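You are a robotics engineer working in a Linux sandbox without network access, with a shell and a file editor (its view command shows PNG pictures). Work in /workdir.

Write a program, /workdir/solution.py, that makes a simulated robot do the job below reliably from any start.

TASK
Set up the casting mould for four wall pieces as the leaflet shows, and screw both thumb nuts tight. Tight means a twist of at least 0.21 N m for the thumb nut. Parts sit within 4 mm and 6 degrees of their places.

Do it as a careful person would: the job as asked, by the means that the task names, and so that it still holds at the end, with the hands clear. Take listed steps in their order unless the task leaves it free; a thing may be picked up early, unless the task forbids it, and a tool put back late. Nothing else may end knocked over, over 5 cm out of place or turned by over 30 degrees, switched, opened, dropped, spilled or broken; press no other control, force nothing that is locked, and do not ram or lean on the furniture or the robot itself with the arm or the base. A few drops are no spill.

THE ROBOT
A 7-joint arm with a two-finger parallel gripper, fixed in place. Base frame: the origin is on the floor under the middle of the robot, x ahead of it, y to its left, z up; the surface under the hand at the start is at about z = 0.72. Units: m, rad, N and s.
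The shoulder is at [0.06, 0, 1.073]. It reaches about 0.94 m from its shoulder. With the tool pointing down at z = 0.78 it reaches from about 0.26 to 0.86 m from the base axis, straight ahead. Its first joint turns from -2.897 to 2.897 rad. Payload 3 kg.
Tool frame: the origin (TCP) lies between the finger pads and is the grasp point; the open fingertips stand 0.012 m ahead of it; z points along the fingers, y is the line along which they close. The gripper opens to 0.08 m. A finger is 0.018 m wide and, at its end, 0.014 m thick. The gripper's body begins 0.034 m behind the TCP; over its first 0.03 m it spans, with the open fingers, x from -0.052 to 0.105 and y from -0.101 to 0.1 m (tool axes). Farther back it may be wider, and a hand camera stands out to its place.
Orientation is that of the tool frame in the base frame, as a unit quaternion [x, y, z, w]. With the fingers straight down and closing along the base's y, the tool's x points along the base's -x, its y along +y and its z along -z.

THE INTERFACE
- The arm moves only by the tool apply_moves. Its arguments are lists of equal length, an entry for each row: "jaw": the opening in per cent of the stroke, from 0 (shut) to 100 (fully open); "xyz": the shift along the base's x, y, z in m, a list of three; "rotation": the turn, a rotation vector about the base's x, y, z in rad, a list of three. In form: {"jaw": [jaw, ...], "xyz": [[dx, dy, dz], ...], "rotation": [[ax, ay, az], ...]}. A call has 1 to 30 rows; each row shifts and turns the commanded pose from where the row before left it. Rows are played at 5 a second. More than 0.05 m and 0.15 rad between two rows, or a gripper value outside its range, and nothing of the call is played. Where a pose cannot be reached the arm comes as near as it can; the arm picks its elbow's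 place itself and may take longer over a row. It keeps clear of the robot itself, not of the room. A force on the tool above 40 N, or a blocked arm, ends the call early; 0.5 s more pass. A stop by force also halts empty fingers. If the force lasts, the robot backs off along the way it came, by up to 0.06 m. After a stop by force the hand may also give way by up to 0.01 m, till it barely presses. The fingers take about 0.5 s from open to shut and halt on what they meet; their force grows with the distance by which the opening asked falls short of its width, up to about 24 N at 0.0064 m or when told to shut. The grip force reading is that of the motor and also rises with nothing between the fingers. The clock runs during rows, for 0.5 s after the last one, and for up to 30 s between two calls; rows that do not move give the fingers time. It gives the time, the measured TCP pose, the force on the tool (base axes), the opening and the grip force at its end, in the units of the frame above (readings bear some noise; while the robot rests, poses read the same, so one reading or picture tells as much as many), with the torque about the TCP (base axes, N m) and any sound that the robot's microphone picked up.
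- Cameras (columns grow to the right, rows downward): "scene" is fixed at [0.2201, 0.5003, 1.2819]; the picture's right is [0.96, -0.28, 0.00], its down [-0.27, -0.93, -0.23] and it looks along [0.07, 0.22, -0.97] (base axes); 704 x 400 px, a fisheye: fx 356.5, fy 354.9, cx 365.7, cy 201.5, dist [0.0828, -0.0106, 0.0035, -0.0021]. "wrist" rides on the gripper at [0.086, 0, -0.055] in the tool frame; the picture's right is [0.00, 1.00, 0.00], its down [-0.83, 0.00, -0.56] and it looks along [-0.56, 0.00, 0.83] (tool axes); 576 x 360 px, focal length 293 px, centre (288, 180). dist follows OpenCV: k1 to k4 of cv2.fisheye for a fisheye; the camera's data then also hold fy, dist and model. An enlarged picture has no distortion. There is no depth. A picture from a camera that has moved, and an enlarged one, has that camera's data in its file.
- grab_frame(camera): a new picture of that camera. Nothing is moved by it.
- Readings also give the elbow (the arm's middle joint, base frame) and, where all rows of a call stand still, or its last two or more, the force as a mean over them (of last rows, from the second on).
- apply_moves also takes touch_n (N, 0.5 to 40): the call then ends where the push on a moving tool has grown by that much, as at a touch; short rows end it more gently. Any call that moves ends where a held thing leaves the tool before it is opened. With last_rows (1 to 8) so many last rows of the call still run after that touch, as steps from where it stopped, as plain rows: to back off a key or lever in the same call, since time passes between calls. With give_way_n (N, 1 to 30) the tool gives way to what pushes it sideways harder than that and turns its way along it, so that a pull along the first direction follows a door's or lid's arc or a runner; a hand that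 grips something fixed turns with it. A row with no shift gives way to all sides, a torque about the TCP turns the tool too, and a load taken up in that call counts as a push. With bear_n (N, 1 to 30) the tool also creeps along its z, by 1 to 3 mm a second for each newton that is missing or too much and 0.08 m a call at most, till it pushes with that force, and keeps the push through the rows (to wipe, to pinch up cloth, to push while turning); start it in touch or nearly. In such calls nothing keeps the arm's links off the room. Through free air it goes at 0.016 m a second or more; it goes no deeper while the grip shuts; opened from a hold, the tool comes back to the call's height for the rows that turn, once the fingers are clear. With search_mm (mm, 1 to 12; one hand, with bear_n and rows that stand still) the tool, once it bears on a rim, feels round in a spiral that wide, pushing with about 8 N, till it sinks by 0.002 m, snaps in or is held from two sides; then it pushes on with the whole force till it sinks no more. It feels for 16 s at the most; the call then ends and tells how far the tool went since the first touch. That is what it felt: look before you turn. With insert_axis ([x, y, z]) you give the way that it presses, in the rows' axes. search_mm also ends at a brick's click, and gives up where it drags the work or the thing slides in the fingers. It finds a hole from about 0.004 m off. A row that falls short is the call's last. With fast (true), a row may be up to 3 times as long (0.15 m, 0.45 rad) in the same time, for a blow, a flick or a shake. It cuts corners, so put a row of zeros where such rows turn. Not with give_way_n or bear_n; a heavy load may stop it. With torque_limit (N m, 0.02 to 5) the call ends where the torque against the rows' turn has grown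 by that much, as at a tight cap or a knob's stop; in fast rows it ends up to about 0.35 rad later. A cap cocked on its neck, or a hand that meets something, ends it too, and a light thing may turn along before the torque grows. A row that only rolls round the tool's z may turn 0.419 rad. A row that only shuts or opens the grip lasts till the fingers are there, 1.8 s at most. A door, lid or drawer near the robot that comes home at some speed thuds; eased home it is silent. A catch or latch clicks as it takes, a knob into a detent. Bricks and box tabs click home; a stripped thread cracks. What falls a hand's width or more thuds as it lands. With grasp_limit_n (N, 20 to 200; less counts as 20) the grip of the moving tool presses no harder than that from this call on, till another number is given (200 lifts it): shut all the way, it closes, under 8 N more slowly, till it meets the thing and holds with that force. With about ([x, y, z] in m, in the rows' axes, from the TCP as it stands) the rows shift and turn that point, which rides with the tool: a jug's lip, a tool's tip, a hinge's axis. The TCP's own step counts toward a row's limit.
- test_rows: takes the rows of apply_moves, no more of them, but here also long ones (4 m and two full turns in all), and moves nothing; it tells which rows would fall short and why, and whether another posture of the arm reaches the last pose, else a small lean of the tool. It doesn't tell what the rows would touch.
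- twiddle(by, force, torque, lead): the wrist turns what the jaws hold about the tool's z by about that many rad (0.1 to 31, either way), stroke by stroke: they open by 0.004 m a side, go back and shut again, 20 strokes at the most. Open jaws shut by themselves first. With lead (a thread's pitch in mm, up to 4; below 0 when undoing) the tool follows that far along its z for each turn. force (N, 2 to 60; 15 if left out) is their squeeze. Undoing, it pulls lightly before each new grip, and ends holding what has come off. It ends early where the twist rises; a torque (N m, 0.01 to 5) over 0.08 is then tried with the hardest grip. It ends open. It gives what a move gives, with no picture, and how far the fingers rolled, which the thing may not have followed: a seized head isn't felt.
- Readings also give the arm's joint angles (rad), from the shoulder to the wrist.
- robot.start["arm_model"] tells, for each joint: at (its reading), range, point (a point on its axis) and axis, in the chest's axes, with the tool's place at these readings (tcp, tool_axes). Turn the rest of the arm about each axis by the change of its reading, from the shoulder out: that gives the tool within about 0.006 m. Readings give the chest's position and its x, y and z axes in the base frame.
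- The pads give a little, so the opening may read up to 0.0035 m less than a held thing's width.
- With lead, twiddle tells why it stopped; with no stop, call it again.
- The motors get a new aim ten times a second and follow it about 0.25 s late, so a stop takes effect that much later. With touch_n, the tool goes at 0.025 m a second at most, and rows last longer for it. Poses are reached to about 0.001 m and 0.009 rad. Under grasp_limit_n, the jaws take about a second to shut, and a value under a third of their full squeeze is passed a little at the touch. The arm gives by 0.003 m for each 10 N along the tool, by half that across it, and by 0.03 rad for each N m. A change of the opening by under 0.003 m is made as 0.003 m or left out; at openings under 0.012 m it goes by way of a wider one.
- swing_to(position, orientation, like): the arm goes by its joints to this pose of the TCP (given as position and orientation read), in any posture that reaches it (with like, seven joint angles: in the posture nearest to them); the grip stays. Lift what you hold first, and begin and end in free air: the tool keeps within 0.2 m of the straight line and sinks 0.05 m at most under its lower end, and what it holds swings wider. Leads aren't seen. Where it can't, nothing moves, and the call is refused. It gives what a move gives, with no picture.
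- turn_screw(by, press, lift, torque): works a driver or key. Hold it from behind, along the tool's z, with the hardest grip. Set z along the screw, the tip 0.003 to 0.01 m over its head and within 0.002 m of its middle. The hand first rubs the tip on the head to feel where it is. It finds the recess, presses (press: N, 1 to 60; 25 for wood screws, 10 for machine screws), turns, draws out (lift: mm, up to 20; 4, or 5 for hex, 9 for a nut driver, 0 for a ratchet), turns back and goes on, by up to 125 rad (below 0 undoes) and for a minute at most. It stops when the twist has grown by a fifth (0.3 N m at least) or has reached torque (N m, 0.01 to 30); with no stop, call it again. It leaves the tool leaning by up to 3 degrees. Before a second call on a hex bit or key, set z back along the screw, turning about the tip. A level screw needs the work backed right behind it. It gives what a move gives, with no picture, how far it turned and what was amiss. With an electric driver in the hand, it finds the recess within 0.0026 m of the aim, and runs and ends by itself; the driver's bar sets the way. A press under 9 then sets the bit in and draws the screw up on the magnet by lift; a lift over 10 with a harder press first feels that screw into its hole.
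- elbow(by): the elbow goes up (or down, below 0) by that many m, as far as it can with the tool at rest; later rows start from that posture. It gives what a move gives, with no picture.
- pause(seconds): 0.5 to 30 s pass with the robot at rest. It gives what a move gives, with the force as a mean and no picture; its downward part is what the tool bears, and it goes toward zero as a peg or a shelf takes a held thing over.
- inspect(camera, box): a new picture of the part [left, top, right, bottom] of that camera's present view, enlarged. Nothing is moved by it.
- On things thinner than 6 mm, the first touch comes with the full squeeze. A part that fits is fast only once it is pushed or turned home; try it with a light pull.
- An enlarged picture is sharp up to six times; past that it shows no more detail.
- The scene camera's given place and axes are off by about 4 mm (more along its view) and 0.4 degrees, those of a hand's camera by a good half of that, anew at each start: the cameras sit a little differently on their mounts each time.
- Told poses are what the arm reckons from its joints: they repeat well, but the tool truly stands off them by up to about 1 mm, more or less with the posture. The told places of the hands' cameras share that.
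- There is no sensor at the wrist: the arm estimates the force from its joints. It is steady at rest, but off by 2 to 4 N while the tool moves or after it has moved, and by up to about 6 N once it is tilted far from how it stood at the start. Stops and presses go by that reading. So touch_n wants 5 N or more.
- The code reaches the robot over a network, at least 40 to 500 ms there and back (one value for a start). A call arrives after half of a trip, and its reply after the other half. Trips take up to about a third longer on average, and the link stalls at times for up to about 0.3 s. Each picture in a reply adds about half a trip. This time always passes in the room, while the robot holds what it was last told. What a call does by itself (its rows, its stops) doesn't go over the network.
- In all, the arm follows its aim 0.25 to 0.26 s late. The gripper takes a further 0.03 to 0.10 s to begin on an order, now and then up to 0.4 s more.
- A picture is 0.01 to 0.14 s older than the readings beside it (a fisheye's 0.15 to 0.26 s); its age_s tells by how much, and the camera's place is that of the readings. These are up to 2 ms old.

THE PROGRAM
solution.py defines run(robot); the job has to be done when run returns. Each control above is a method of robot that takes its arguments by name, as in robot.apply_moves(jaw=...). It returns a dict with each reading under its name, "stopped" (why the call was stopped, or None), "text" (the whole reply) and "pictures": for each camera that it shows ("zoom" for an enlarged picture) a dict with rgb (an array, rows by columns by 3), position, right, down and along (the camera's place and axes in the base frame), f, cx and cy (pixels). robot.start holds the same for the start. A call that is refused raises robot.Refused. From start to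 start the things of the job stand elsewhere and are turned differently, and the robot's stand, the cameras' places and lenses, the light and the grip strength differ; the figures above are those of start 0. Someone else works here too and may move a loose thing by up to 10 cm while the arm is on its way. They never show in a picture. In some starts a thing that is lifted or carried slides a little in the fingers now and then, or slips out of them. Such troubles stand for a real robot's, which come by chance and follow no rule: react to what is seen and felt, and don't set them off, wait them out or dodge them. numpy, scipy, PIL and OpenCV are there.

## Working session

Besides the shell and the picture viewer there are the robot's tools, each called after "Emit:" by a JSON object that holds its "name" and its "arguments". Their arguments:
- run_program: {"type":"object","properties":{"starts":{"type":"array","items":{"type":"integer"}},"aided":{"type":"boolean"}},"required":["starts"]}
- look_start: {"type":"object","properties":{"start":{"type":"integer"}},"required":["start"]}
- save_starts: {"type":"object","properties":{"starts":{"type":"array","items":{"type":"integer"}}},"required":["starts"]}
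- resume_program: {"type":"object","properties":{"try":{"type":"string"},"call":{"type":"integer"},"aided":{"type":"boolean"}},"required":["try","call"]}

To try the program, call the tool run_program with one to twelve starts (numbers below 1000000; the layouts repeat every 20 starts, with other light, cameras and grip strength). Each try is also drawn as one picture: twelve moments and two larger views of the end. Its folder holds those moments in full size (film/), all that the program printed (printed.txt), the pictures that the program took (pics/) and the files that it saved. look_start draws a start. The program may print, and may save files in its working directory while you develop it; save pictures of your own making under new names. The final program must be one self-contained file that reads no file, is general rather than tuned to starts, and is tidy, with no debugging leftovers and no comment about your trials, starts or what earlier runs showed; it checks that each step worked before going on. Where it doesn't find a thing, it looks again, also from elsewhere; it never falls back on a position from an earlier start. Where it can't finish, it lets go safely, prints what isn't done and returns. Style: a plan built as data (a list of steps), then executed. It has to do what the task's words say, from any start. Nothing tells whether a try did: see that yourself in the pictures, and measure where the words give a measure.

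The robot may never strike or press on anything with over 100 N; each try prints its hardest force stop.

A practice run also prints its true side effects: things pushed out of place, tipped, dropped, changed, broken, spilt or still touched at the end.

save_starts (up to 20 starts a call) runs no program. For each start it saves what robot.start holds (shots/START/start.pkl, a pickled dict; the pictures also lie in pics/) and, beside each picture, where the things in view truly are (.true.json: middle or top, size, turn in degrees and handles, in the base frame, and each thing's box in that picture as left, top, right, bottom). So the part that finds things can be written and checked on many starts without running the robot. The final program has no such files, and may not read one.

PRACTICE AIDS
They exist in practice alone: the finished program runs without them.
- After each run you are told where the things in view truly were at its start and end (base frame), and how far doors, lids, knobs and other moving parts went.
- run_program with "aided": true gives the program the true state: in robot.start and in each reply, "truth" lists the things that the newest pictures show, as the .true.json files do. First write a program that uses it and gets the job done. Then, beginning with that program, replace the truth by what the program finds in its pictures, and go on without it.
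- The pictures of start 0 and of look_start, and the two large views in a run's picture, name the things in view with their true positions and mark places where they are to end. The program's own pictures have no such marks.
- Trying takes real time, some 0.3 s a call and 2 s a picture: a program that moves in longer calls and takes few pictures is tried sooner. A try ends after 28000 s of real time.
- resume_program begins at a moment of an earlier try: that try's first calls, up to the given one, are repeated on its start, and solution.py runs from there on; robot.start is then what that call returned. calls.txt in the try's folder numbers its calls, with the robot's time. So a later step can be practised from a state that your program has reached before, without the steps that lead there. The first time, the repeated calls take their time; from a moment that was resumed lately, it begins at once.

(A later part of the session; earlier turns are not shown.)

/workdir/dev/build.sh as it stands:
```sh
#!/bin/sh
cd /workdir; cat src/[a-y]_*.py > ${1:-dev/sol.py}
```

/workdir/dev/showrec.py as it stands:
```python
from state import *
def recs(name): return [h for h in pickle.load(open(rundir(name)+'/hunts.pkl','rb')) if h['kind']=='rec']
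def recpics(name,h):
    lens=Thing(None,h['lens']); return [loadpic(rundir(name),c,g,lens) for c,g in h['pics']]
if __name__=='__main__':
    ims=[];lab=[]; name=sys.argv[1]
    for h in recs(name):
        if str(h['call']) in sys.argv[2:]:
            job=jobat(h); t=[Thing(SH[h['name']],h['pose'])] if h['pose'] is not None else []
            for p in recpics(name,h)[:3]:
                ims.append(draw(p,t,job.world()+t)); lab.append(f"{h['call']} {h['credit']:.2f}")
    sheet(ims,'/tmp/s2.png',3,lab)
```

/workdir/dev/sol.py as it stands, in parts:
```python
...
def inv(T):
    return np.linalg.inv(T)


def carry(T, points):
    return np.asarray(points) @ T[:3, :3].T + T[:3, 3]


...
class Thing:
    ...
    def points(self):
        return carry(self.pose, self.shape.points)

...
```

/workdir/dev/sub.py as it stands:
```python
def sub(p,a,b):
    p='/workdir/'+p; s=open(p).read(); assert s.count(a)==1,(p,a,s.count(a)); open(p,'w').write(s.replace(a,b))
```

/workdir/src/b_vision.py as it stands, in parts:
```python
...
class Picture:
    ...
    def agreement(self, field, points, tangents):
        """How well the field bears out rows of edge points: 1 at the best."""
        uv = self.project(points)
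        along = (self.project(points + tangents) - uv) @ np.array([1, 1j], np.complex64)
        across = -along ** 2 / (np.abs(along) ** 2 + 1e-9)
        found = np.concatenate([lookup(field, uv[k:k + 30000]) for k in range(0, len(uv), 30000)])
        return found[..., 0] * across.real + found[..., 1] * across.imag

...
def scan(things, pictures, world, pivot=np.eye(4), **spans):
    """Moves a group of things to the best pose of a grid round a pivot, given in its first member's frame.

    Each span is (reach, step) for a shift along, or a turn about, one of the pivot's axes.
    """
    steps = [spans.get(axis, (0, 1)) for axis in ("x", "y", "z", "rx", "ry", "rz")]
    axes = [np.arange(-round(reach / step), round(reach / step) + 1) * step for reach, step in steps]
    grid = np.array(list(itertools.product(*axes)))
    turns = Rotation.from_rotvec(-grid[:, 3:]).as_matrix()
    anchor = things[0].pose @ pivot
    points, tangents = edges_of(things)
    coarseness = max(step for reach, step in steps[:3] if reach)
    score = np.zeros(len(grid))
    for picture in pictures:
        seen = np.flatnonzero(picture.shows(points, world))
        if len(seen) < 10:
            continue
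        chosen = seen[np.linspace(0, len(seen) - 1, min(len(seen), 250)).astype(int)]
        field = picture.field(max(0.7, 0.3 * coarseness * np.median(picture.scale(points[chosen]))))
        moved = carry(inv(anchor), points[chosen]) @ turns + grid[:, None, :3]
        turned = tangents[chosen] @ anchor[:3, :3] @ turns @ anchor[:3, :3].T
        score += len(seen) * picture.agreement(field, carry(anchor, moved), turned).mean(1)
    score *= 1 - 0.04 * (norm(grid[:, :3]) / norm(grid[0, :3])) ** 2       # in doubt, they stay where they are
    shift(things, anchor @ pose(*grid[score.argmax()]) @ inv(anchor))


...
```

Emit:
{"name": "run_program", "arguments": {"starts": [100,101,102,103,104,105,106,107,108,109,110,111]}}

```text
start 100: the program ran to its end; ended at 1041 s after 356 calls; force stops 0; side effects: none; picture: runs/021_start100/film.png
truly, at the start (base frame, m): mould side middle [0.256, 0.699, 0.756], turned -37.0 degrees; mould side middle [0.285, 0.738, 0.756], turned 143.0 degrees; mould plate middle [0.063, 0.638, 0.75], turned -40.0 degrees; mould plate middle [0.096, 0.609, 0.75], turned -40.0 degrees; mould plate middle [0.13, 0.581, 0.75], turned -40.0 degrees; mould plate middle [0.164, 0.553, 0.75], turned -40.0 degrees; mould plate middle [0.197, 0.524, 0.75], turned -40.0 degrees; wire cage middle [0.598, 0.309, 0.758], turned -42.0 degrees; wire cage middle [0.633, 0.277, 0.758], turned -42.0 degrees; wire cage middle [0.669, 0.245, 0.758], turned -42.0 degrees; wire cage middle [0.705, 0.212, 0.758], turned -42.0 degrees; clamp bar middle [0.374, 0.259, 0.726], turned -53.0 degrees; thumb nut middle [0.503, 0.281, 0.728], turned 119.0 degrees; thumb nut middle [0.333, 0.398, 0.728], turned 161.0 degrees; orange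 wall segment middle [0.659, -0.019, 0.766], turned -49.0 degrees; blue wall segment middle [0.723, 0.044, 0.766], turned -41.0 degrees
truly, at the end (base frame, m): mould side middle [0.432, 0.488, 0.759], turned 135.0 degrees; mould side middle [0.388, 0.445, 0.759], turned -45.0 degrees; mould plate middle [0.461, 0.416, 0.765], turned -45.0 degrees; mould plate middle [0.36, 0.518, 0.765], turned -45.0 degrees; mould plate middle [0.436, 0.441, 0.765], turned -45.0 degrees; mould plate middle [0.385, 0.492, 0.765], turned -45.0 degrees; mould plate middle [0.411, 0.467, 0.765], turned -45.0 degrees; wire cage middle [0.449, 0.429, 0.774], turned -45.0 degrees; wire cage middle [0.423, 0.454, 0.774], turned -45.0 degrees; wire cage middle [0.398, 0.48, 0.774], turned -45.0 degrees; wire cage middle [0.373, 0.505, 0.774], turned -45.0 degrees; clamp bar middle [0.411, 0.467, 0.81], turned -45.0 degrees; thumb nut middle [0.337, 0.54, 0.824], turned 112.0 degrees; thumb nut middle [0.484, 0.393, 0.824], turned 2.0 degrees; leaflet middle [0.632, 0.507, 0.853], turned -45.0 degrees; plate holder middle [0.13, 0.581, 0.727], turned -40.0 degrees
[356] The mould is set up and both thumb nuts are tight.

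start 101: the program did not end by itself; ended at 61 s after 43 calls; force stops 0; side effects: none; picture: runs/021_start101/film.png
truly, at the start (base frame, m): mould side middle [0.281, 0.67, 0.756], turned -35.0 degrees; mould side middle [0.308, 0.71, 0.756], turned 145.0 degrees; mould plate middle [0.155, 0.641, 0.75], turned -41.0 degrees; mould plate middle [0.188, 0.612, 0.75], turned -41.0 degrees; mould plate middle [0.221, 0.583, 0.75], turned -41.0 degrees; mould plate middle [0.254, 0.554, 0.75], turned -41.0 degrees; mould plate middle [0.287, 0.524, 0.75], turned -41.0 degrees; wire cage middle [0.692, 0.439, 0.758], turned -73.0 degrees; wire cage middle [0.706, 0.393, 0.758], turned -73.0 degrees; wire cage middle [0.72, 0.347, 0.758], turned -73.0 degrees; wire cage middle [0.734, 0.301, 0.758], turned -73.0 degrees; clamp bar middle [0.166, 0.486, 0.726], turned -62.0 degrees; thumb nut middle [0.456, 0.272, 0.728], turned 93.0 degrees; thumb nut middle [0.85, 0.27, 0.728], turned -25.0 degrees; plate holder middle [0.221, 0.583, 0.727], turned -41.0 degrees; wash tile middle [0.0, 0.707, 0.724], turned -42.0 degrees
truly, at the end (base frame, m): mould side middle [0.281, 0.67, 0.756], turned -35.0 degrees; mould side middle [0.308, 0.71, 0.756], turned 145.0 degrees; mould plate middle [0.155, 0.641, 0.75], turned -41.0 degrees; mould plate middle [0.188, 0.612, 0.75], turned -41.0 degrees; mould plate middle [0.221, 0.583, 0.75], turned -41.0 degrees; mould plate middle [0.254, 0.554, 0.75], turned -41.0 degrees; mould plate middle [0.287, 0.524, 0.75], turned -41.0 degrees; wire cage middle [0.692, 0.439, 0.758], turned -73.0 degrees; wire cage middle [0.706, 0.393, 0.758], turned -73.0 degrees; wire cage middle [0.72, 0.347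, 0.758], turned -73.0 degrees; wire cage middle [0.734, 0.301, 0.758], turned -73.0 degrees; clamp bar middle [0.166, 0.486, 0.726], turned -62.0 degrees; thumb nut middle [0.456, 0.272, 0.728], turned 93.0 degrees; thumb nut middle [0.85, 0.27, 0.728], turned -25.0 degrees; orange wall segment middle [0.73, -0.019, 0.766], turned -49.0 degrees; purple wall segment middle [0.783, -0.072, 0.766], turned -49.0 degrees

start 102: the program did not end by itself; ended at 58 s after 43 calls; force stops 0; side effects: none; picture: runs/021_start102/film.png
truly, at the start (base frame, m): mould side middle [0.26, 0.703, 0.756], turned -40.0 degrees; mould side middle [0.291, 0.74, 0.756], turned 140.0 degrees; mould plate middle [0.045, 0.589, 0.75], turned -10.0 degrees; mould plate middle [0.088, 0.581, 0.75], turned -10.0 degrees; mould plate middle [0.131, 0.574, 0.75], turned -10.0 degrees; mould plate middle [0.174, 0.566, 0.75], turned -10.0 degrees; mould plate middle [0.218, 0.558, 0.75], turned -10.0 degrees; wire cage middle [0.517, 0.317, 0.758], turned -30.0 degrees; wire cage middle [0.559, 0.293, 0.758], turned -30.0 degrees; wire cage middle [0.6, 0.269, 0.758], turned -30.0 degrees; wire cage middle [0.642, 0.244, 0.758], turned -30.0 degrees; clamp bar middle [0.271, 0.371, 0.726], turned 137.0 degrees; thumb nut middle [0.412, 0.159, 0.728], turned -71.0 degrees; thumb nut middle [0.678, 0.311, 0.728], turned -137.0 degrees; plate holder middle [0.131, 0.574, 0.727], turned -10.0 degrees
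truly, at the end (base frame, m): mould side middle [0.26, 0.703, 0.756], turned -40.0 degrees; mould side middle [0.291, 0.74, 0.756], turned 140.0 degrees; mould plate middle [0.045, 0.589, 0.75], turned -10.0 degrees; mould plate middle [0.088, 0.581, 0.75], turned -10.0 degrees; mould plate middle [0.131, 0.574, 0.75], turned -10.0 degrees; mould plate middle [0.174, 0.566, 0.75], turned -10.0 degrees; mould plate middle [0.218, 0.558, 0.75], turned -10.0 degrees; wire cage middle [0.517, 0.317, 0.758], turned -30.0 degrees; wire cage middle [0.559, 0.293, 0.758], turned -30.0 degrees; wire cage middle [0.6, 0.269, 0.758], turned -30.0 degrees; wire cage middle [0.642, 0.244, 0.758], turned -30.0 degrees; clamp bar middle [0.271, 0.371, 0.726], turned 137.0 degrees; thumb nut middle [0.412, 0.159, 0.728], turned -71.0 degrees; thumb nut middle [0.678, 0.311, 0.728], turned -137.0 degrees; orange wall segment middle [0.659, -0.019, 0.766], turned -49.0 degrees; blue wall segment middle [0.723, 0.044, 0.766], turned -41.0 degrees

start 103: the program ran to its end; ended at 1196 s after 459 calls; force stops 0; side effects: none; picture: runs/021_start103/film.png
truly, at the start (base frame, m): mould side middle [0.092, 0.706, 0.756], turned -26.0 degrees; mould side middle [0.113, 0.749, 0.756], turned 154.0 degrees; mould plate middle [-0.039, 0.555, 0.75], turned -14.0 degrees; mould plate middle [0.003, 0.544, 0.75], turned -14.0 degrees; mould plate middle [0.046, 0.534, 0.75], turned -14.0 degrees; mould plate middle [0.089, 0.524, 0.75], turned -14.0 degrees; mould plate middle [0.132, 0.513, 0.75], turned -14.0 degrees; wire cage middle [0.545, 0.411, 0.758], turned -20.0 degrees; wire cage middle [0.59, 0.394, 0.758], turned -20.0 degrees; wire cage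 middle [0.635, 0.378, 0.758], turned -20.0 degrees; wire cage middle [0.68, 0.361, 0.758], turned -20.0 degrees; clamp bar middle [0.246, 0.349, 0.726], turned 141.0 degrees; thumb nut middle [0.183, 0.296, 0.728], turned -155.0 degrees; thumb nut middle [0.426, 0.38, 0.728], turned -77.0 degrees; orange wall segment middle [0.553, 0.016, 0.766], turned -49.0 degrees; blue wall segment middle [0.617, 0.079, 0.766], turned -41.0 degrees
truly, at the end (base frame, m): mould side middle [0.282, 0.48, 0.759], turned -45.0 degrees; mould side middle [0.326, 0.524, 0.759], turned 135.0 degrees; mould plate middle [0.355, 0.452, 0.765], turned -45.0 degrees; mould plate middle [0.253, 0.554, 0.765], turned -45.0 degrees; mould plate middle [0.33, 0.477, 0.765], turned -45.0 degrees; mould plate middle [0.304, 0.502, 0.765], turned -45.0 degrees; mould plate middle [0.279, 0.528, 0.765], turned -45.0 degrees; wire cage middle [0.343, 0.465, 0.774], turned -45.0 degrees; wire cage middle [0.318, 0.49, 0.774], turned -45.0 degrees; wire cage middle [0.292, 0.516, 0.774], turned -45.0 degrees; wire cage middle [0.266, 0.541, 0.774], turned -45.0 degrees; clamp bar middle [0.304, 0.502, 0.81], turned 135.0 degrees; thumb nut middle [0.378, 0.429, 0.824], turned 76.0 degrees; thumb nut middle [0.231, 0.576, 0.824], turned -70.0 degrees; leaflet middle [0.423, 0.708, 0.853], turned -47.0 degrees; plate holder middle [0.046, 0.534, 0.727], turned -14.0 degrees
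[57] lay the thumb nuts ready: the nut has slipped out
[127] set plate 1 into its grooves: the plate has slipped out
[217] set plate 4 into its grooves: the plate has slipped out
[288] hang cage 1 in its notches: the cage has slipped out
[459] The mould is set up and both thumb nuts are tight.

start 104: the program ran to its end; ended at 1430 s after 622 calls; force stops 0; side effects: none; picture: runs/021_start104/film.png
truly, at the start (base frame, m): mould side middle [0.313, 0.757, 0.756], turned -40.0 degrees; mould side middle [0.344, 0.794, 0.756], turned 140.0 degrees; mould plate middle [0.105, 0.698, 0.75], turned -29.0 degrees; mould plate middle [0.143, 0.676, 0.75], turned -29.0 degrees; mould plate middle [0.181, 0.655, 0.75], turned -29.0 degrees; mould plate middle [0.22, 0.633, 0.75], turned -29.0 degrees; mould plate middle [0.258, 0.612, 0.75], turned -29.0 degrees; wire cage middle [0.601, 0.319, 0.758], turned -66.0 degrees; wire cage middle [0.621, 0.275, 0.758], turned -66.0 degrees; wire cage middle [0.641, 0.231, 0.758], turned -66.0 degrees; wire cage middle [0.66, 0.187, 0.758], turned -66.0 degrees; clamp bar middle [0.355, 0.466, 0.726], turned -42.0 degrees; thumb nut middle [0.481, 0.341, 0.728], turned -100.0 degrees; thumb nut middle [0.68, 0.447, 0.728], turned -86.0 degrees
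truly, at the end (base frame, m): mould side middle [0.503, 0.56, 0.759], turned 135.0 degrees; mould side middle [0.459, 0.516, 0.759], turned -45.0 degrees; mould plate middle [0.532, 0.487, 0.765], turned -45.0 degrees; mould plate middle [0.43, 0.588, 0.765], turned -45.0 degrees; mould plate middle [0.506, 0.512, 0.765], turned -45.0 degrees; mould plate middle [0.455, 0.563, 0.765], turned -45.0 degrees; mould plate middle [0.481, 0.537, 0.765], turned -45.0 degrees; wire cage middle [0.181, 0.761, 0.726], turned -180.0 degrees; wire cage middle [0.493, 0.525, 0.774], turned -45.0 degrees; wire cage middle [0.468, 0.551, 0.774], turned -45.0 degrees; wire cage middle [0.442, 0.576, 0.774], turned -45.0 degrees; clamp bar middle [0.347, 0.477, 0.726], turned -40.0 degrees; thumb nut middle [0.452, 0.396, 0.728], turned -108.0 degrees; thumb nut middle [0.68, 0.447, 0.728], turned -86.0 degrees; plate holder middle [0.181, 0.655, 0.727], turned -29.0 degrees; small wall piece middle [0.099, 0.849, 0.736], turned -44.0 degrees
[274] hang cage 4 in its notches: the cage has slipped out
[303] hang cage 4 in its notches: the cage has slipped out
[325] hang cage 4 in its notches: the cage was missed by the fingers
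[355] hang cage 4 in its notches: the cage was missed by the fingers
[376] hang cage 4 in its notches: the cage was missed by the fingers
[397] hang cage 4 in its notches: the cage was missed by the fingers
[418] hang cage 4 in its notches: the cage was missed by the fingers
[439] hang cage 4 in its notches: the cage was missed by the fingers
[460] hang cage 4 in its notches: the cage was missed by the fingers
[481] hang cage 4 in its notches: the cage was missed by the fingers
[503] hang cage 4 in its notches: the cage was missed by the fingers
[524] hang cage 4 in its notches: the cage was missed by the fingers
[545] hang cage 4 in its notches: the cage was missed by the fingers
[569] hang cage 4 in its notches: the cage was missed by the fingers
[593] hang cage 4 in its notches: the cage was missed by the fingers
[620] hang cage 4 in its notches: the cage has to be looked at again
[622] Stopped, as 16 goes have failed. Not done: hang cage 4 in its notches; lay the clamp bar on the studs; screw the left thumb nut tight; screw the right thumb nut tight; take the hand away.

start 105: the program ran to its end; ended at 2094 s after 627 calls; force stops 0; side effects: none; picture: runs/021_start105/film.png
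truly, at the start (base frame, m): mould side middle [0.191, 0.764, 0.756], turned -19.0 degrees; mould side middle [0.207, 0.809, 0.756], turned 161.0 degrees; mould plate middle [0.048, 0.706, 0.75], turned -44.0 degrees; mould plate middle [0.079, 0.676, 0.75], turned -44.0 degrees; mould plate middle [0.111, 0.645, 0.75], turned -44.0 degrees; mould plate middle [0.143, 0.614, 0.75], turned -44.0 degrees; mould plate middle [0.174, 0.584, 0.75], turned -44.0 degrees; wire cage middle [0.618, 0.466, 0.758], turned -74.0 degrees; wire cage middle [0.631, 0.42, 0.758], turned -74.0 degrees; wire cage middle [0.645, 0.374, 0.758], turned -74.0 degrees; wire cage middle [0.658, 0.328, 0.758], turned -74.0 degrees; clamp bar middle [0.526, 0.273, 0.726], turned 134.0 degrees; thumb nut middle [0.362, 0.274, 0.728], turned 153.0 degrees; thumb nut middle [0.257, 0.459, 0.728], turned -95.0 degrees; cage holder middle [0.638, 0.397, 0.746], turned -74.0 degrees
truly, at the end (base frame, m): mould side middle [0.432, 0.56, 0.759], turned 135.0 degrees; mould side middle [0.388, 0.516, 0.759], turned -45.0 degrees; mould plate middle [0.461, 0.487, 0.765], turned 135.0 degrees; mould plate middle [0.359, 0.589, 0.765], turned -45.0 degrees; mould plate middle [0.436, 0.513, 0.765], turned -45.0 degrees; mould plate middle [0.384, 0.563, 0.765], turned -45.0 degrees; mould plate middle [0.41, 0.538, 0.765], turned -45.0 degrees; wire cage middle [0.449, 0.5, 0.774], turned -45.0 degrees; wire cage middle [0.423, 0.526, 0.774], turned -45.0 degrees; wire cage middle [0.397, 0.551, 0.774], turned -45.0 degrees; wire cage middle [0.372, 0.577, 0.774], turned -45.0 degrees; clamp bar middle [0.41, 0.538, 0.81], turned -45.0 degrees; thumb nut middle [0.484, 0.464, 0.824], turned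 -153.0 degrees; thumb nut middle [0.337, 0.611, 0.824], turned -118.0 degrees; leaflet middle [0.562, 0.786, 0.853], turned -42.0 degrees; cage holder middle [0.638, 0.397, 0.746], turned -74.0 degrees
[62] set the far side into its slot: the side doesn't go in
[90] set the near side into its slot: the side has slipped out
[115] set the near side into its slot: the side has slipped out
[146] set the near side into its slot: the side has slipped out
[175] set the near side into its slot: the side has to be looked at again
[207] set the near side into its slot: a move was stopped (stopped in row 14: the force on the tool changed by as much as was asked; the commanded pose now lies on the row's line, as far along as the tool got)
[212] set the near side into its slot: a move was stopped (stopped in row 16: the force on the tool changed by as much as was asked; the commanded pose now lies on the row's line, as far along as the tool got)
[217] set the near side into its slot: a move was stopped (stopped in row 13: the force on the tool changed by as much as was asked; the commanded pose now lies on the row's line, as far along as the tool got)
[222] set the near side into its slot: a move was stopped (stopped in row 14: the force on the tool changed by as much as was asked; the commanded pose now lies on the row's line, as far along as the tool got)
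[229] set the near side into its slot: the side is not where it was
[274] set the near side into its slot: a move was stopped (the pose is out of reach)
[287] set the near side into its slot: the side doesn't get down to the table
[295] set the near side into its slot: a move was stopped (the pose is out of reach)
[364] set plate 2 into its grooves: the plate has slipped out
[627] The mould is set up and both thumb nuts are tight.

start 106: the program ran to its end; ended at 1582 s after 542 calls; force stops 0; side effects: none; picture: runs/021_start106/film.png
truly, at the start (base frame, m): mould side middle [0.56, 0.263, 0.756], turned -108.0 degrees; mould side middle [0.606, 0.249, 0.756], turned 72.0 degrees; mould plate middle [0.391, 0.31, 0.75], turned -73.0 degrees; mould plate middle [0.404, 0.268, 0.75], turned -73.0 degrees; mould plate middle [0.416, 0.226, 0.75], turned -73.0 degrees; mould plate middle [0.429, 0.184, 0.75], turned -73.0 degrees; mould plate middle [0.442, 0.142, 0.75], turned -73.0 degrees; wire cage middle [0.588, -0.239, 0.758], turned -93.0 degrees; wire cage middle [0.586, -0.287, 0.758], turned -93.0 degrees; wire cage middle [0.583, -0.335, 0.758], turned -93.0 degrees; wire cage middle [0.58, -0.383, 0.758], turned -93.0 degrees; clamp bar middle [0.398, -0.115, 0.726], turned -89.0 degrees; thumb nut middle [0.441, -0.357, 0.728], turned 45.0 degrees; thumb nut middle [0.412, -0.416, 0.728], turned 5.0 degrees; cage holder middle [0.584, -0.311, 0.746], turned -93.0 degrees
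truly, at the end (base frame, m): mould side middle [0.539, -0.06, 0.759], turned -90.0 degrees; mould side middle [0.601, -0.06, 0.759], turned 90.0 degrees; mould plate middle [0.57, -0.132, 0.765], turned -90.0 degrees; mould plate middle [0.57, 0.012, 0.765], turned -90.0 degrees; mould plate middle [0.57, -0.096, 0.765], turned -90.0 degrees; mould plate middle [0.57, -0.024, 0.765], turned -90.0 degrees; mould plate middle [0.57, -0.06, 0.765], turned -90.0 degrees; wire cage middle [0.57, -0.114, 0.774], turned -90.0 degrees; wire cage middle [0.57, -0.078, 0.774], turned -90.0 degrees; wire cage middle [0.571, -0.042, 0.774], turned -90.0 degrees; wire cage middle [0.571, -0.006, 0.774], turned -90.0 degrees; clamp bar middle [0.57, -0.061, 0.81], turned -90.0 degrees; thumb nut middle [0.57, 0.044, 0.824], turned 103.0 degrees; thumb nut middle [0.57, -0.164, 0.824], turned -115.0 degrees; leaflet middle [0.8, -0.11, 0.853], turned -75.0 degrees; cage holder middle [0.584, -0.311, 0.746], turned -93.0 degrees
[162] set plate 4 into its grooves: the plate has slipped out
[241] set plate 5 into its grooves: the plate has slipped out
[389] screw the left thumb nut tight: the nut has slipped out
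[439] screw the right thumb nut tight: the nut has slipped out
[468] screw the right thumb nut tight: the nut has to be looked at again
[505] screw the right thumb nut tight: the nut has to be looked at again
[542] The mould is set up and both thumb nuts are tight.

start 107: the program ran to its end; ended at 2082 s after 719 calls; force stops 0; side effects: none; picture: runs/021_start107/film.png
truly, at the start (base frame, m): mould side middle [0.515, 0.346, 0.756], turned -90.0 degrees; mould side middle [0.563, 0.346, 0.756], turned 90.0 degrees; mould plate middle [0.367, 0.356, 0.75], turned -83.0 degrees; mould plate middle [0.372, 0.313, 0.75], turned -83.0 degrees; mould plate middle [0.377, 0.269, 0.75], turned -83.0 degrees; mould plate middle [0.382, 0.225, 0.75], turned -83.0 degrees; mould plate middle [0.387, 0.181, 0.75], turned -83.0 degrees; wire cage middle [0.437, -0.136, 0.758], turned -107.0 degrees; wire cage middle [0.423, -0.182, 0.758], turned -107.0 degrees; wire cage middle [0.409, -0.228, 0.758], turned -107.0 degrees; wire cage middle [0.395, -0.274, 0.758], turned -107.0 degrees; clamp bar middle [0.623, -0.044, 0.726], turned -96.0 degrees; thumb nut middle [0.56, -0.127, 0.728], turned -9.0 degrees; thumb nut middle [0.382, -0.023, 0.728], turned -148.0 degrees; leaflet middle [0.779, 0.043, 0.853], turned -91.0 degrees; cage holder middle [0.416, -0.205, 0.746], turned -107.0 degrees
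truly, at the end (base frame, m): mould side middle [0.489, 0.04, 0.759], turned -90.0 degrees; mould side middle [0.551, 0.04, 0.759], turned 90.0 degrees; mould plate middle [0.52, -0.032, 0.765], turned -90.0 degrees; mould plate middle [0.52, 0.111, 0.765], turned -90.0 degrees; mould plate middle [0.521, 0.004, 0.765], turned -90.0 degrees; mould plate middle [0.521, 0.076, 0.765], turned -90.0 degrees; mould plate middle [0.521, 0.04, 0.765], turned -90.0 degrees; wire cage middle [0.521, -0.014, 0.774], turned -90.0 degrees; wire cage middle [0.521, 0.021, 0.774], turned -90.0 degrees; wire cage middle [0.521, 0.058, 0.774], turned -90.0 degrees; wire cage middle [0.52, 0.093, 0.774], turned -90.0 degrees; clamp bar middle [0.52, 0.039, 0.81], turned 90.0 degrees; thumb nut middle [0.52, -0.064, 0.824], turned 175.0 degrees; thumb nut middle [0.52, 0.144, 0.824], turned -64.0 degrees; leaflet middle [0.779, 0.043, 0.853], turned -91.0 degrees; cage holder middle [0.416, -0.206, 0.746], turned -107.0 degrees
truly, parts that move: window handle turns from 0 (shut) to 90 (open) degrees: 0 at the start, 0 to 0 on the way, 0 at the end
[102] set plate 1 into its grooves: the plate has slipped out
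[236] hang cage 1 in its notches: the cage doesn't go in
[244] hang cage 1 in its notches: the cage doesn't go in
[340] lay the clamp bar on the studs: the bar has slipped out
[366] lay the clamp bar on the studs: the bar has slipped out
[394] lay the clamp bar on the studs: the bar has slipped out
[421] lay the clamp bar on the studs: the bar has slipped out
[444] lay the clamp bar on the studs: the bar has slipped out
[560] screw the right thumb nut tight: the nut doesn't sit tight on the bar
[594] screw the right thumb nut tight: the nut has to be looked at again
[626] screw the right thumb nut tight: the nut has to be looked at again
[656] screw the right thumb nut tight: the nut has to be looked at again
[682] screw the right thumb nut tight: the nut has slipped out
[719] The mould is set up and both thumb nuts are tight.

start 108: the program ran to its end; ended at 1508 s after 541 calls; force stops 0; side effects: none; picture: runs/021_start108/film.png
truly, at the start (base frame, m): mould side middle [0.668, -0.159, 0.756], turned -146.0 degrees; mould side middle [0.694, -0.199, 0.756], turned 34.0 degrees; mould plate middle [0.639, -0.004, 0.75], turned -164.0 degrees; mould plate middle [0.597, -0.016, 0.75], turned -164.0 degrees; mould plate middle [0.555, -0.028, 0.75], turned -164.0 degrees; mould plate middle [0.512, -0.041, 0.75], turned -164.0 degrees; mould plate middle [0.47, -0.053, 0.75], turned -164.0 degrees; wire cage middle [0.38, -0.547, 0.758], turned -145.0 degrees; clamp bar middle [0.146, -0.475, 0.726], turned 45.0 degrees; thumb nut middle [0.416, -0.23, 0.728], turned -96.0 degrees; plate holder middle [0.555, -0.028, 0.727], turned -164.0 degrees; wash tile middle [0.707, 0.141, 0.724], turned -132.0 degrees; side holder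 middle [0.681, -0.179, 0.727], turned -146.0 degrees; small wall piece middle [0.778, 0.042, 0.736], turned -134.0 degrees
truly, at the end (base frame, m): mould side middle [0.445, -0.318, 0.759], turned -135.0 degrees; mould side middle [0.488, -0.362, 0.759], turned 45.0 degrees; mould plate middle [0.415, -0.39, 0.765], turned 45.0 degrees; mould plate middle [0.467, -0.34, 0.765], turned 45.0 degrees; mould plate middle [0.492, -0.314, 0.765], turned -135.0 degrees; mould plate middle [0.441, -0.365, 0.765], turned 45.0 degrees; mould plate middle [0.517, -0.289, 0.765], turned 45.0 degrees; wire cage middle [0.429, -0.379, 0.774], turned -135.0 degrees; wire cage middle [0.454, -0.353, 0.774], turned -135.0 degrees; wire cage middle [0.48, -0.327, 0.774], turned -135.0 degrees; wire cage middle [0.505, -0.302, 0.774], turned -135.0 degrees; clamp bar middle [0.467, -0.34, 0.81], turned 45.0 degrees; thumb nut middle [0.54, -0.266, 0.824], turned -31.0 degrees; thumb nut middle [0.393, -0.413, 0.824], turned 12.0 degrees; leaflet middle [0.674, -0.484, 0.853], turned -132.0 degrees; side holder middle [0.681, -0.179, 0.727], turned -146.0 degrees
[124] set plate 2 into its grooves: the plate has slipped out
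[148] set plate 2 into its grooves: the plate has slipped out
[180] set plate 2 into its grooves: the plate has slipped out
[208] set plate 2 into its grooves: the plate has to be looked at again
[295] set plate 3 into its grooves: the plate has slipped out
[541] The mould is set up and both thumb nuts are tight.

start 109: the program ran to its end; ended at 1481 s after 558 calls; force stops 0; side effects: none; picture: runs/021_start109/film.png
truly, at the start (base frame, m): mould side middle [0.339, 0.608, 0.756], turned -50.0 degrees; mould side middle [0.376, 0.639, 0.756], turned 130.0 degrees; mould plate middle [0.15, 0.665, 0.75], turned -43.0 degrees; mould plate middle [0.182, 0.636, 0.75], turned -43.0 degrees; mould plate middle [0.214, 0.606, 0.75], turned -43.0 degrees; mould plate middle [0.246, 0.576, 0.75], turned -43.0 degrees; mould plate middle [0.279, 0.546, 0.75], turned -43.0 degrees; wire cage middle [0.706, 0.358, 0.758], turned -73.0 degrees; wire cage middle [0.72, 0.312, 0.758], turned -73.0 degrees; wire cage middle [0.734, 0.266, 0.758], turned -73.0 degrees; wire cage middle [0.747, 0.22, 0.758], turned -73.0 degrees; clamp bar middle [0.327, 0.305, 0.726], turned 131.0 degrees; thumb nut middle [0.712, 0.001, 0.728], turned 3.0 degrees; thumb nut middle [0.675, 0.145, 0.728], turned -50.0 degrees; side holder middle [0.358, 0.623, 0.727], turned -50.0 degrees; leaflet middle [0.594, 0.668, 0.853], turned -42.0 degrees
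truly, at the end (base frame, m): mould side middle [0.459, 0.374, 0.759], turned -45.0 degrees; mould side middle [0.503, 0.418, 0.759], turned 135.0 degrees; mould plate middle [0.532, 0.345, 0.765], turned -45.0 degrees; mould plate middle [0.43, 0.447, 0.765], turned -45.0 degrees; mould plate middle [0.506, 0.371, 0.765], turned -45.0 degrees; mould plate middle [0.455, 0.422, 0.765], turned -45.0 degrees; mould plate middle [0.481, 0.397, 0.765], turned -45.0 degrees; wire cage middle [0.519, 0.359, 0.774], turned 135.0 degrees; wire cage middle [0.494, 0.384, 0.774], turned -45.0 degrees; wire cage middle [0.469, 0.41, 0.774], turned -45.0 degrees; wire cage middle [0.443, 0.435, 0.774], turned -45.0 degrees; clamp bar middle [0.48, 0.396, 0.81], turned 135.0 degrees; thumb nut middle [0.407, 0.47, 0.824], turned 149.0 degrees; thumb nut middle [0.554, 0.322, 0.824], turned 38.0 degrees; leaflet middle [0.594, 0.668, 0.853], turned -42.0 degrees; side holder middle [0.357, 0.623, 0.727], turned -50.0 degrees
[60] set the far side into its slot: the side has slipped out
[211] set plate 5 into its grooves: the plate has slipped out
[322] hang cage 4 in its notches: the cage doesn't go in
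[371] screw the left thumb nut tight: the nut has slipped out
[419] screw the right thumb nut tight: the nut has slipped out
[443] screw the right thumb nut tight: the nut has slipped out
[484] screw the right thumb nut tight: the nut has to be looked at again
[521] screw the right thumb nut tight: the nut has to be looked at again
[558] The mould is set up and both thumb nuts are tight.

start 110: the program did not end by itself; ended at 64 s after 42 calls; force stops 0; side effects: none; picture: runs/021_start110/film.png
truly, at the start (base frame, m): mould side middle [0.327, 0.709, 0.756], turned -26.0 degrees; mould side middle [0.348, 0.752, 0.756], turned 154.0 degrees; mould plate middle [0.245, 0.611, 0.75], turned -55.0 degrees; mould plate middle [0.27, 0.575, 0.75], turned -55.0 degrees; mould plate middle [0.296, 0.539, 0.75], turned -55.0 degrees; mould plate middle [0.321, 0.503, 0.75], turned -55.0 degrees; mould plate middle [0.347, 0.467, 0.75], turned -55.0 degrees; wire cage middle [0.692, 0.333, 0.758], turned -45.0 degrees; wire cage middle [0.726, 0.299, 0.758], turned -45.0 degrees; wire cage middle [0.76, 0.265, 0.758], turned -45.0 degrees; wire cage middle [0.794, 0.231, 0.758], turned -45.0 degrees; clamp bar middle [0.517, 0.292, 0.726], turned 176.0 degrees; thumb nut middle [0.768, 0.136, 0.728], turned 6.0 degrees; thumb nut middle [0.716, 0.438, 0.728], turned -63.0 degrees
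truly, at the end (base frame, m): mould side middle [0.327, 0.709, 0.756], turned -26.0 degrees; mould side middle [0.348, 0.752, 0.756], turned 154.0 degrees; mould plate middle [0.245, 0.611, 0.75], turned -55.0 degrees; mould plate middle [0.27, 0.575, 0.75], turned -55.0 degrees; mould plate middle [0.296, 0.539, 0.75], turned -55.0 degrees; mould plate middle [0.321, 0.503, 0.75], turned -55.0 degrees; mould plate middle [0.347, 0.467, 0.75], turned -55.0 degrees; wire cage middle [0.692, 0.333, 0.758], turned -45.0 degrees; wire cage middle [0.726, 0.299, 0.758], turned -45.0 degrees; wire cage middle [0.76, 0.265, 0.758], turned -45.0 degrees; wire cage middle [0.794, 0.231, 0.758], turned -45.0 degrees; clamp bar middle [0.517, 0.292, 0.726], turned 176.0 degrees; thumb nut middle [0.768, 0.136, 0.728], turned 6.0 degrees; thumb nut middle [0.716, 0.438, 0.728], turned -63.0 degrees; orange wall segment middle [0.765, 0.016, 0.766], turned -49.0 degrees; purple wall segment middle [0.818, -0.037, 0.766], turned -49.0 degrees

start 111: the program did not end by itself; ended at 74 s after 43 calls; force stops 0; side effects: none; picture: runs/021_start111/film.png
truly, at the start (base frame, m): mould side middle [0.239, 0.714, 0.756], turned -37.0 degrees; mould side middle [0.268, 0.752, 0.756], turned 143.0 degrees; mould plate middle [0.094, 0.676, 0.75], turned -53.0 degrees; mould plate middle [0.121, 0.641, 0.75], turned -53.0 degrees; mould plate middle [0.147, 0.606, 0.75], turned -53.0 degrees; mould plate middle [0.173, 0.57, 0.75], turned -53.0 degrees; mould plate middle [0.2, 0.535, 0.75], turned -53.0 degrees; wire cage middle [0.608, 0.377, 0.758], turned -38.0 degrees; wire cage middle [0.645, 0.348, 0.758], turned -38.0 degrees; wire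 cage middle [0.683, 0.318, 0.758], turned -38.0 degrees; wire cage middle [0.721, 0.288, 0.758], turned -38.0 degrees; clamp bar middle [0.514, 0.258, 0.726], turned -9.0 degrees; thumb nut middle [0.372, 0.415, 0.728], turned -177.0 degrees; thumb nut middle [0.76, 0.421, 0.728], turned -26.0 degrees; plate holder middle [0.147, 0.606, 0.727], turned -53.0 degrees; side holder middle [0.254, 0.733, 0.727], turned -37.0 degrees
truly, at the end (base frame, m): mould side middle [0.239, 0.714, 0.756], turned -37.0 degrees; mould side middle [0.268, 0.752, 0.756], turned 143.0 degrees; mould plate middle [0.094, 0.676, 0.75], turned -53.0 degrees; mould plate middle [0.121, 0.641, 0.75], turned -53.0 degrees; mould plate middle [0.147, 0.606, 0.75], turned -53.0 degrees; mould plate middle [0.173, 0.57, 0.75], turned -53.0 degrees; mould plate middle [0.2, 0.535, 0.75], turned -53.0 degrees; wire cage middle [0.608, 0.377, 0.758], turned -38.0 degrees; wire cage middle [0.645, 0.348, 0.758], turned -38.0 degrees; wire cage middle [0.683, 0.318, 0.758], turned -38.0 degrees; wire cage middle [0.721, 0.288, 0.758], turned -38.0 degrees; clamp bar middle [0.514, 0.258, 0.726], turned -9.0 degrees; thumb nut middle [0.372, 0.415, 0.728], turned -177.0 degrees; thumb nut middle [0.76, 0.421, 0.728], turned -26.0 degrees; orange wall segment middle [0.694, 0.016, 0.766], turned -49.0 degrees; purple wall segment middle [0.747, -0.037, 0.766], turned -49.0 degrees
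```

```bash
cd /workdir; for s in 101 102 110 111; do echo "== $s"; ls runs/021_start$s; tail -3 runs/021_start$s/log.txt | cut -c1-220; cat runs/021_start$s/printed.txt | tail -5; tail -2 runs/021_start$s/calls.txt; done; free -m; nproc; tail -1 runs/021_start10[03456789]/log.txt
```

```text
== 101
calls.txt
film
film.png
log.txt
pics
printed.txt
solution.py
[38]     apply_moves 11  t54.3 [0.6016, 0.1702, 1.1464] F [-0.5, -1.6, 0.5] gap 0.0799 q1 0.733 
[40]     apply_moves 11  t57.5 [0.4297, 0.0345, 1.1575] F [-0.5, -2.3, 1.4] gap 0.0799 q1 0.698 
[42]     apply_moves 11  t60.6 [0.624, -0.0666, 1.1465] F [-0.9, -1.3, 0.2] gap 0.0799 q1 0.464 
42 60.6 s apply_moves
43 60.8 s grab_frame
== 102
calls.txt
film
film.png
log.txt
pics
printed.txt
solution.py
[38]     apply_moves 11  t51.2 [0.582, 0.2234, 1.1463] F [1.4, 0.2, 1.0] gap 0.08 q1 0.651 
[40]     apply_moves 11  t54.2 [0.4242, 0.072, 1.1576] F [2.3, 0.7, 1.0] gap 0.08 q1 0.62 
[42]     apply_moves 11  t57.3 [0.6277, -0.0092, 1.1462] F [1.8, -0.3, 1.7] gap 0.08 q1 0.417 
42 57.3 s apply_moves
43 57.4 s grab_frame
== 110
calls.txt
film
film.png
log.txt
pics
printed.txt
solution.py
[37]     apply_moves 11  t57.0 [0.6021, 0.169, 1.1463] F [1.4, 0.0, -0.7] gap 0.0801 q1 0.913 
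[39]     apply_moves 11  t60.1 [0.4294, 0.0338, 1.1568] F [0.2, 1.5, -0.5] gap 0.0801 q1 0.906 
[41]     apply_moves 11  t63.2 [0.6237, -0.068, 1.1463] F [-0.8, -2.2, 0.7] gap 0.0801 q1 0.639 
41 63.2 s apply_moves
42 63.4 s grab_frame
== 111
calls.txt
film
film.png
log.txt
pics
printed.txt
solution.py
[38]     apply_moves 11  t65.6 [0.5866, 0.214, 1.1462] F [0.1, 2.9, -1.4] gap 0.08 q1 1.007 
[40]     apply_moves 11  t69.5 [0.4256, 0.0647, 1.1577] F [1.1, 1.2, -0.1] gap 0.08 q1 1.005 
[42]     apply_moves 11  t73.2 [0.6277, -0.0204, 1.1463] F [-0.8, 0.9, 1.0] gap 0.08 q1 0.73 
42 73.2 s apply_moves
43 73.6 s grab_frame
               total        used        free      shared  buff/cache   available
Mem:            3984         321        3693          13         188        3663
Swap:              0           0           0
2tail: option used in invalid context -- 1
```

```bash
cd /workdir/dev && cat > e.py <<'E'
from sub import sub
V='src/b_vision.py'
sub(V,'''        moved = carry(inv(anchor), points[chosen]) @ turns + grid[:, None, :3]
        turned = tangents[chosen] @ anchor[:3, :3] @ turns @ anchor[:3, :3].T
        score += len(seen) * picture.agreement(field, carry(anchor, moved), turned).mean(1)
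''','''        for some in (slice(k, k + 300) for k in range(0, len(grid), 300)):
            moved = carry(inv(anchor), points[chosen]) @ turns[some] + grid[some, None, :3]
            turned = tangents[chosen] @ anchor[:3, :3] @ turns[some] @ anchor[:3, :3].T
            score[some] += len(seen) * picture.agreement(field, carry(anchor, moved), turned).mean(1)
''')
E
python e.py; ./build.sh; grep -A60 "^\[268\]" ../runs/021_start104/log.txt | grep -v "test_rows\|settle" | cut -c1-260 | head -64 | grep -v "gap 0.08\|gap 0.079"; python showrec.py 021_start104 293 336
```

```text
[268]     apply_moves 2  t528.5 [0.6006, 0.3171, 0.8097] F [-1.3, -2.3, -0.1] gap 0.0244 q1 0.929 
[269]     apply_moves 2  t529.8 [0.6009, 0.3173, 0.8109] F [-0.2, 0.9, -2.3] gap 0.0244 q1 0.927 
[270]     apply_moves 2  t531.1 [0.6015, 0.3178, 0.8096] F [-0.1, -0.8, -0.6] gap 0.0244 q1 0.923 
[271]     apply_moves 7 {'touch_n': 10} t533.3 [0.6008, 0.3181, 0.7876] F [-0.5, -0.6, -0.8] gap 0.0244 q1 0.904 
[272]     apply_moves 3  t535.0 [0.6009, 0.3173, 0.788] F [0.0, -0.9, 0.8] gap 0.0114 q1 0.904 
[273]     apply_moves 6  t537.1 [0.6009, 0.3171, 0.8124] F [1.5, -0.7, -0.8] gap 0.0114 q1 0.918 
[274]     apply_moves 16  t539.0 [0.5983, 0.3285, 0.911] F [-0.5, -1.7, -0.5] gap 0.0 q1 0.97 heard: thud | stopped in row 6: the held thing left the tool; the commanded pose is now the measured one
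[274] !! hang cage 4 in its notches: the cage has slipped out
[275]     apply_moves 7  t541.3 [0.5977, 0.3287, 0.9509] F [-1.5, -1.2, -0.3] gap 0.0 q1 0.981 
[284]   recognise cage reach 150 credit 4.44 535.3 329.1 723.1 / -126.8 -95.2 21.7 (10.5s)
[293]   recognise cage reach 150 credit 3.47 535.5 329.2 722.7 / -127.0 -95.3 21.6 (10.8s)
[295]   checked cage 25.04 from 184.8 -108.1 -17.6 / -83.8 -141.7 31.8 grip -0.8 -3.9 -51.9 / 127.0 95.3 -21.6 w 39 open 46 tilt 0.00 vague DETOUR 212.9 -164.4 -17.2 / -20.7 171.2 -38.1 topples (6.4s)
[296]     apply_moves 13  t603.7 [0.5532, 0.3233, 0.813] F [-1.0, -1.1, 0.1] gap 0.0456 q1 0.965 
[297]     apply_moves 4 {'touch_n': 12} t605.3 [0.5523, 0.3237, 0.7996] F [-1.0, -2.4, -1.2] gap 0.0456 q1 0.955 
[299]   fit pinpoint cage 1 0.50 at 532.8 329.4 722.4 / -127.3 -94.7 21.4 d -0.5 0.5 0.1 / -0.0 -0.8 -1.6
[299]   fit pinpoint cage 1 0.49 at 532.8 329.4 722.4 / -127.4 -94.3 21.9 d -0.0 -0.0 0.1 / 0.3 -0.2 0.3
[300]     apply_moves 2  t607.9 [0.5505, 0.3238, 0.7925] F [-0.2, -0.7, -0.1] gap 0.0456 q1 0.946 
[301]     apply_moves 7 {'touch_n': 10} t610.1 [0.5511, 0.3238, 0.7709] F [0.0, -1.6, 0.5] gap 0.0456 q1 0.925 
[302]     apply_moves 3  t612.0 [0.5517, 0.3243, 0.7738] F [-1.4, 0.4, 3.7] gap 0.0134 q1 0.922 
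[303]     apply_moves 6  t614.1 [0.5501, 0.3239, 0.7958] F [-1.4, -0.2, -1.0] gap 0.0034 q1 0.944 
[303] !! hang cage 4 in its notches: the cage has slipped out
[304]     apply_moves 7  t616.3 [0.5505, 0.3239, 0.8359] F [0.4, -2.0, -0.9] gap 0.0034 q1 0.97 
[305]     apply_moves 4  t618.0 [0.5507, 0.3231, 0.9102] F [-1.9, -1.8, -1.4] gap 0.0034 q1 1.009 
[314]   recognise cage reach 150 credit 3.78 528.8 324.7 721.4 / -178.0 -25.0 0.5 (10.9s)
[316]   checked cage 24.32 from 183.3 -116.0 -18.9 / -155.1 -91.4 0.5 grip 0.4 1.7 -54.1 / 110.6 -141.6 0.1 w 37 open 44 tilt 0.00 vague DETOUR 238.0 -152.1 -19.7 / -178.4 21.9 0.2 topples (8.9s)
[317]     apply_moves 15  t657.1 [0.5299, 0.3232, 0.8173] F [-1.4, -1.3, 1.5] gap 0.0437 q1 0.799 
[318]     apply_moves 4 {'touch_n': 12} t658.8 [0.5299, 0.3231, 0.8034] F [-0.4, -1.2, 1.6] gap 0.0437 q1 0.792 
[320]   fit pinpoint cage 1 0.67 at 529.0 324.9 721.9 / -178.0 -25.3 0.5 d 0.2 -0.1 -0.5 / -0.0 -0.0 -0.2
[320]   fit pinpoint cage 1 0.64 at 529.2 324.2 721.9 / 177.6 24.6 -0.2 d 0.1 0.6 -0.0 / -0.9 0.1 0.4
[321]     apply_moves 2  t661.3 [0.5297, 0.3234, 0.7983] F [-1.8, 0.5, 1.6] gap 0.0437 q1 0.801 
[322]     apply_moves 2  t662.6 [0.5297, 0.3235, 0.7983] F [-1.8, -0.8, 1.9] gap 0.0437 q1 0.806 
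[323]     apply_moves 7 {'touch_n': 10} t664.8 [0.5306, 0.3237, 0.7759] F [-0.5, -1.5, -0.2] gap 0.0437 q1 0.791 
[324]     apply_moves 3  t666.7 [0.5306, 0.3237, 0.776] F [-2.3, 0.2, 0.1] gap 0.0 q1 0.791 
[325]     apply_moves 3  t668.3 [0.5306, 0.3237, 0.776] F [-2.3, 0.2, 0.0] gap 0.0437 q1 0.791 
[325] !! hang cage 4 in its notches: the cage was missed by the fingers
[326]     apply_moves 7  t670.6 [0.5304, 0.3233, 0.8163] F [-0.9, -1.6, -0.1] gap 0.0437 q1 0.801 
[327]     apply_moves 5  t672.5 [0.5304, 0.3231, 0.9101] F [-1.0, -2.6, 0.2] gap 0.0437 q1 0.846 
[336]   recognise cage reach 150 credit 3.39 504.4 364.9 722.1 / 156.1 -84.7 -2.2 (10.5s)
[345]   recognise cage reach 150 credit 4.28 505.1 365.5 720.9 / -85.7 -157.8 1.5 (10.2s)
```

View /tmp/s2.png

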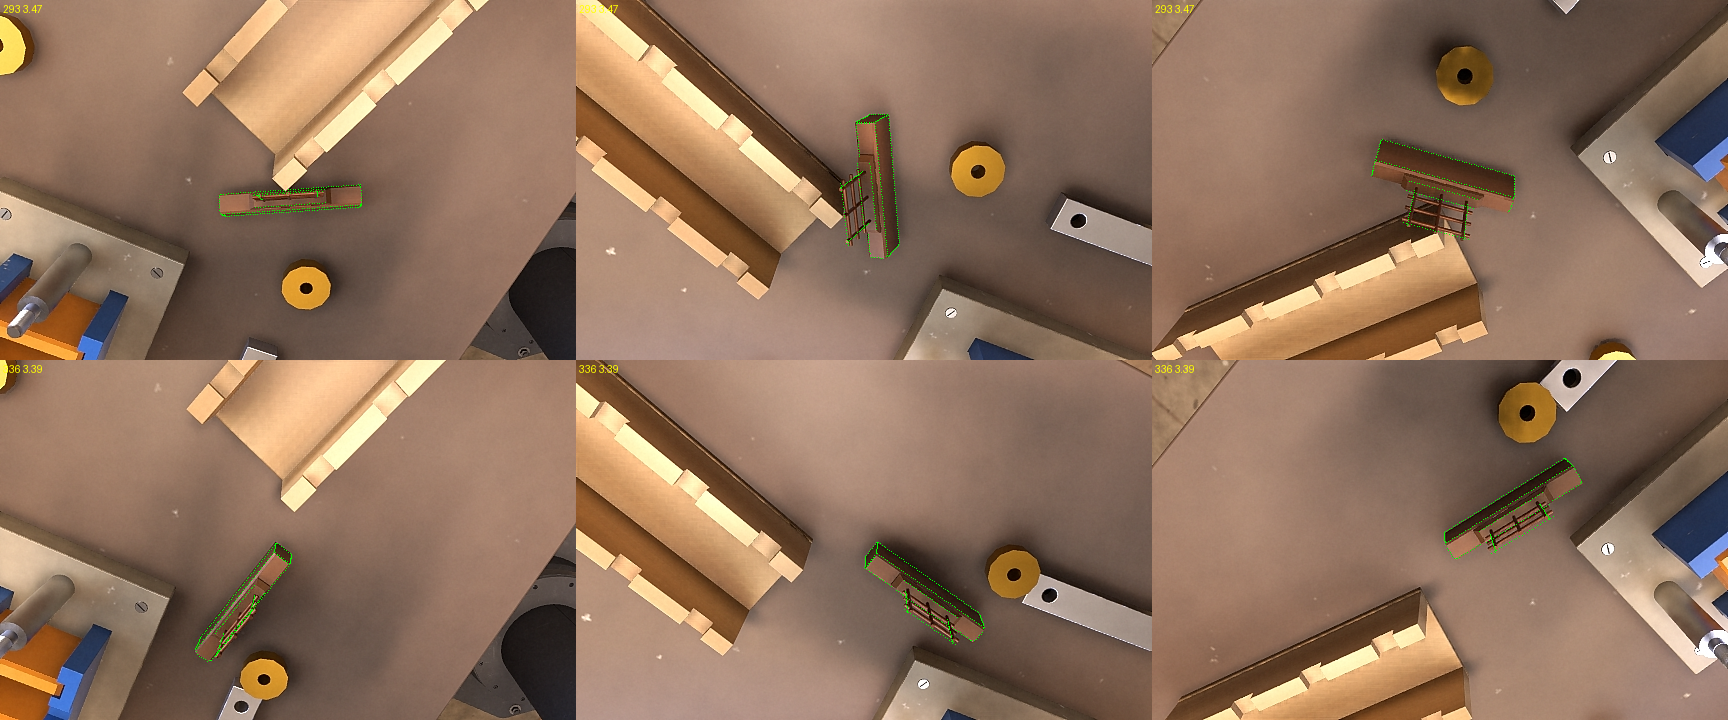

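```bash
cd /workdir/dev && for c in 295 316 347 431; do python t_dbg.py 021_start104 $c cage; done
```

```text
part 185 -108 -18 / -84 -142 32 room -0.3088286880552005
1540 grips, 98 feasible
   3.8 -0 -2 -48 / 110 -110 30 38 50 tilt 0.09 [22.6  6. ]
   3.9 -0 -3 -48 / 101 -101 42 38 50 tilt 0.35 [20.6  6. ]
   3.9 -0 -2 -48 / 110 110 -30 38 50 tilt 0.09 [22.6  6. ]
   3.9 -0 -3 -48 / 101 101 -42 38 50 tilt 0.35 [20.6  6. ]
   spot -1 -4 -52 / 127 95 -22 rest 18 0 1.5
   spot -0 -3 -52 / 97 -130 29 rest 18 0 1.7
cage 25.0 grip -1 -4 -52 / 127 95 -22 w 39 o 46 tilt 0.00 vague DETOUR 213 -164 -17 / -21 171 -38 topples 4.8412652015686035
part 183 -116 -19 / -155 -91 1 room 0.9370581717396362
1072 grips, 2 feasible
   5.8 -0 -7 -57 / 110 -110 30 38 50 tilt 0.52 [15.4  0.8]
   6.2 -0 -7 -57 / 110 -110 30 38 44 tilt 0.52 [15.4  1.2]
   inf -0 -7 -57 / 110 110 -30 38 44 tilt 0.52 [0.9 1.2]
   inf -0 -7 -57 / 110 110 -30 38 50 tilt 0.52 [0.9 0.8]
   spot 0 2 -54 / 111 -142 0 rest 18 0 1.3
   spot 0 -0 -38 / 180 2 -0 rest 18 0 1.3
cage 24.3 grip 0 2 -54 / 111 -142 0 w 37 o 44 tilt 0.00 vague DETOUR 238 -152 -20 / -178 22 0 topples 6.557178258895874
part 138 -104 -19 / 19 179 -2 room 0.5139353023437252
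1072 grips, 128 feasible
   3.8 0 0 -49 / 127 127 -0 38 50 tilt 0.02 [24.  6.]
   3.9 -0 -1 -49 / 119 119 -16 38 50 tilt 0.24 [24.4  6. ]
   3.9 0 0 -45 / 127 127 -0 38 50 tilt 0.02 [20.  6.]
   4.0 0 1 -49 / -119 -119 -16 38 50 tilt 0.28 [14.8  6. ]
   spot -0 -0 -54 / 153 94 -1 rest 18 0 1.3
   spot 0 -0 -46 / 153 94 -1 rest 18 0 1.3
cage 24.2 grip -0 -0 -54 / 153 94 -1 w 34 o 41 tilt 0.00 vague DETOUR 224 -167 -20 / -5 180 -2 topples 7.033658266067505
part 136 -115 -20 / -69 166 -1 room -2.074120297544539
1072 grips, 56 feasible
   3.8 0 0 -49 / 127 127 -0 38 50 tilt 0.01 [24.  6.]
   3.8 -0 -1 -49 / 119 119 -16 38 50 tilt 0.25 [24.4  6. ]
   3.8 0 1 -49 / -119 -119 -16 38 50 tilt 0.27 [24.4  6. ]
   3.9 0 0 -45 / 127 127 -0 38 50 tilt 0.01 [20.  6.]
   spot -0 -1 -54 / 143 109 -0 rest 18 0 1.4
   spot 0 -2 -54 / 110 142 -0 rest 18 0 1.4
cage 24.4 grip -0 -1 -54 / 143 109 -0 w 37 o 44 tilt 0.00 vague DETOUR 252 -167 -20 / -0 -180 1 topples 6.558134078979492
```

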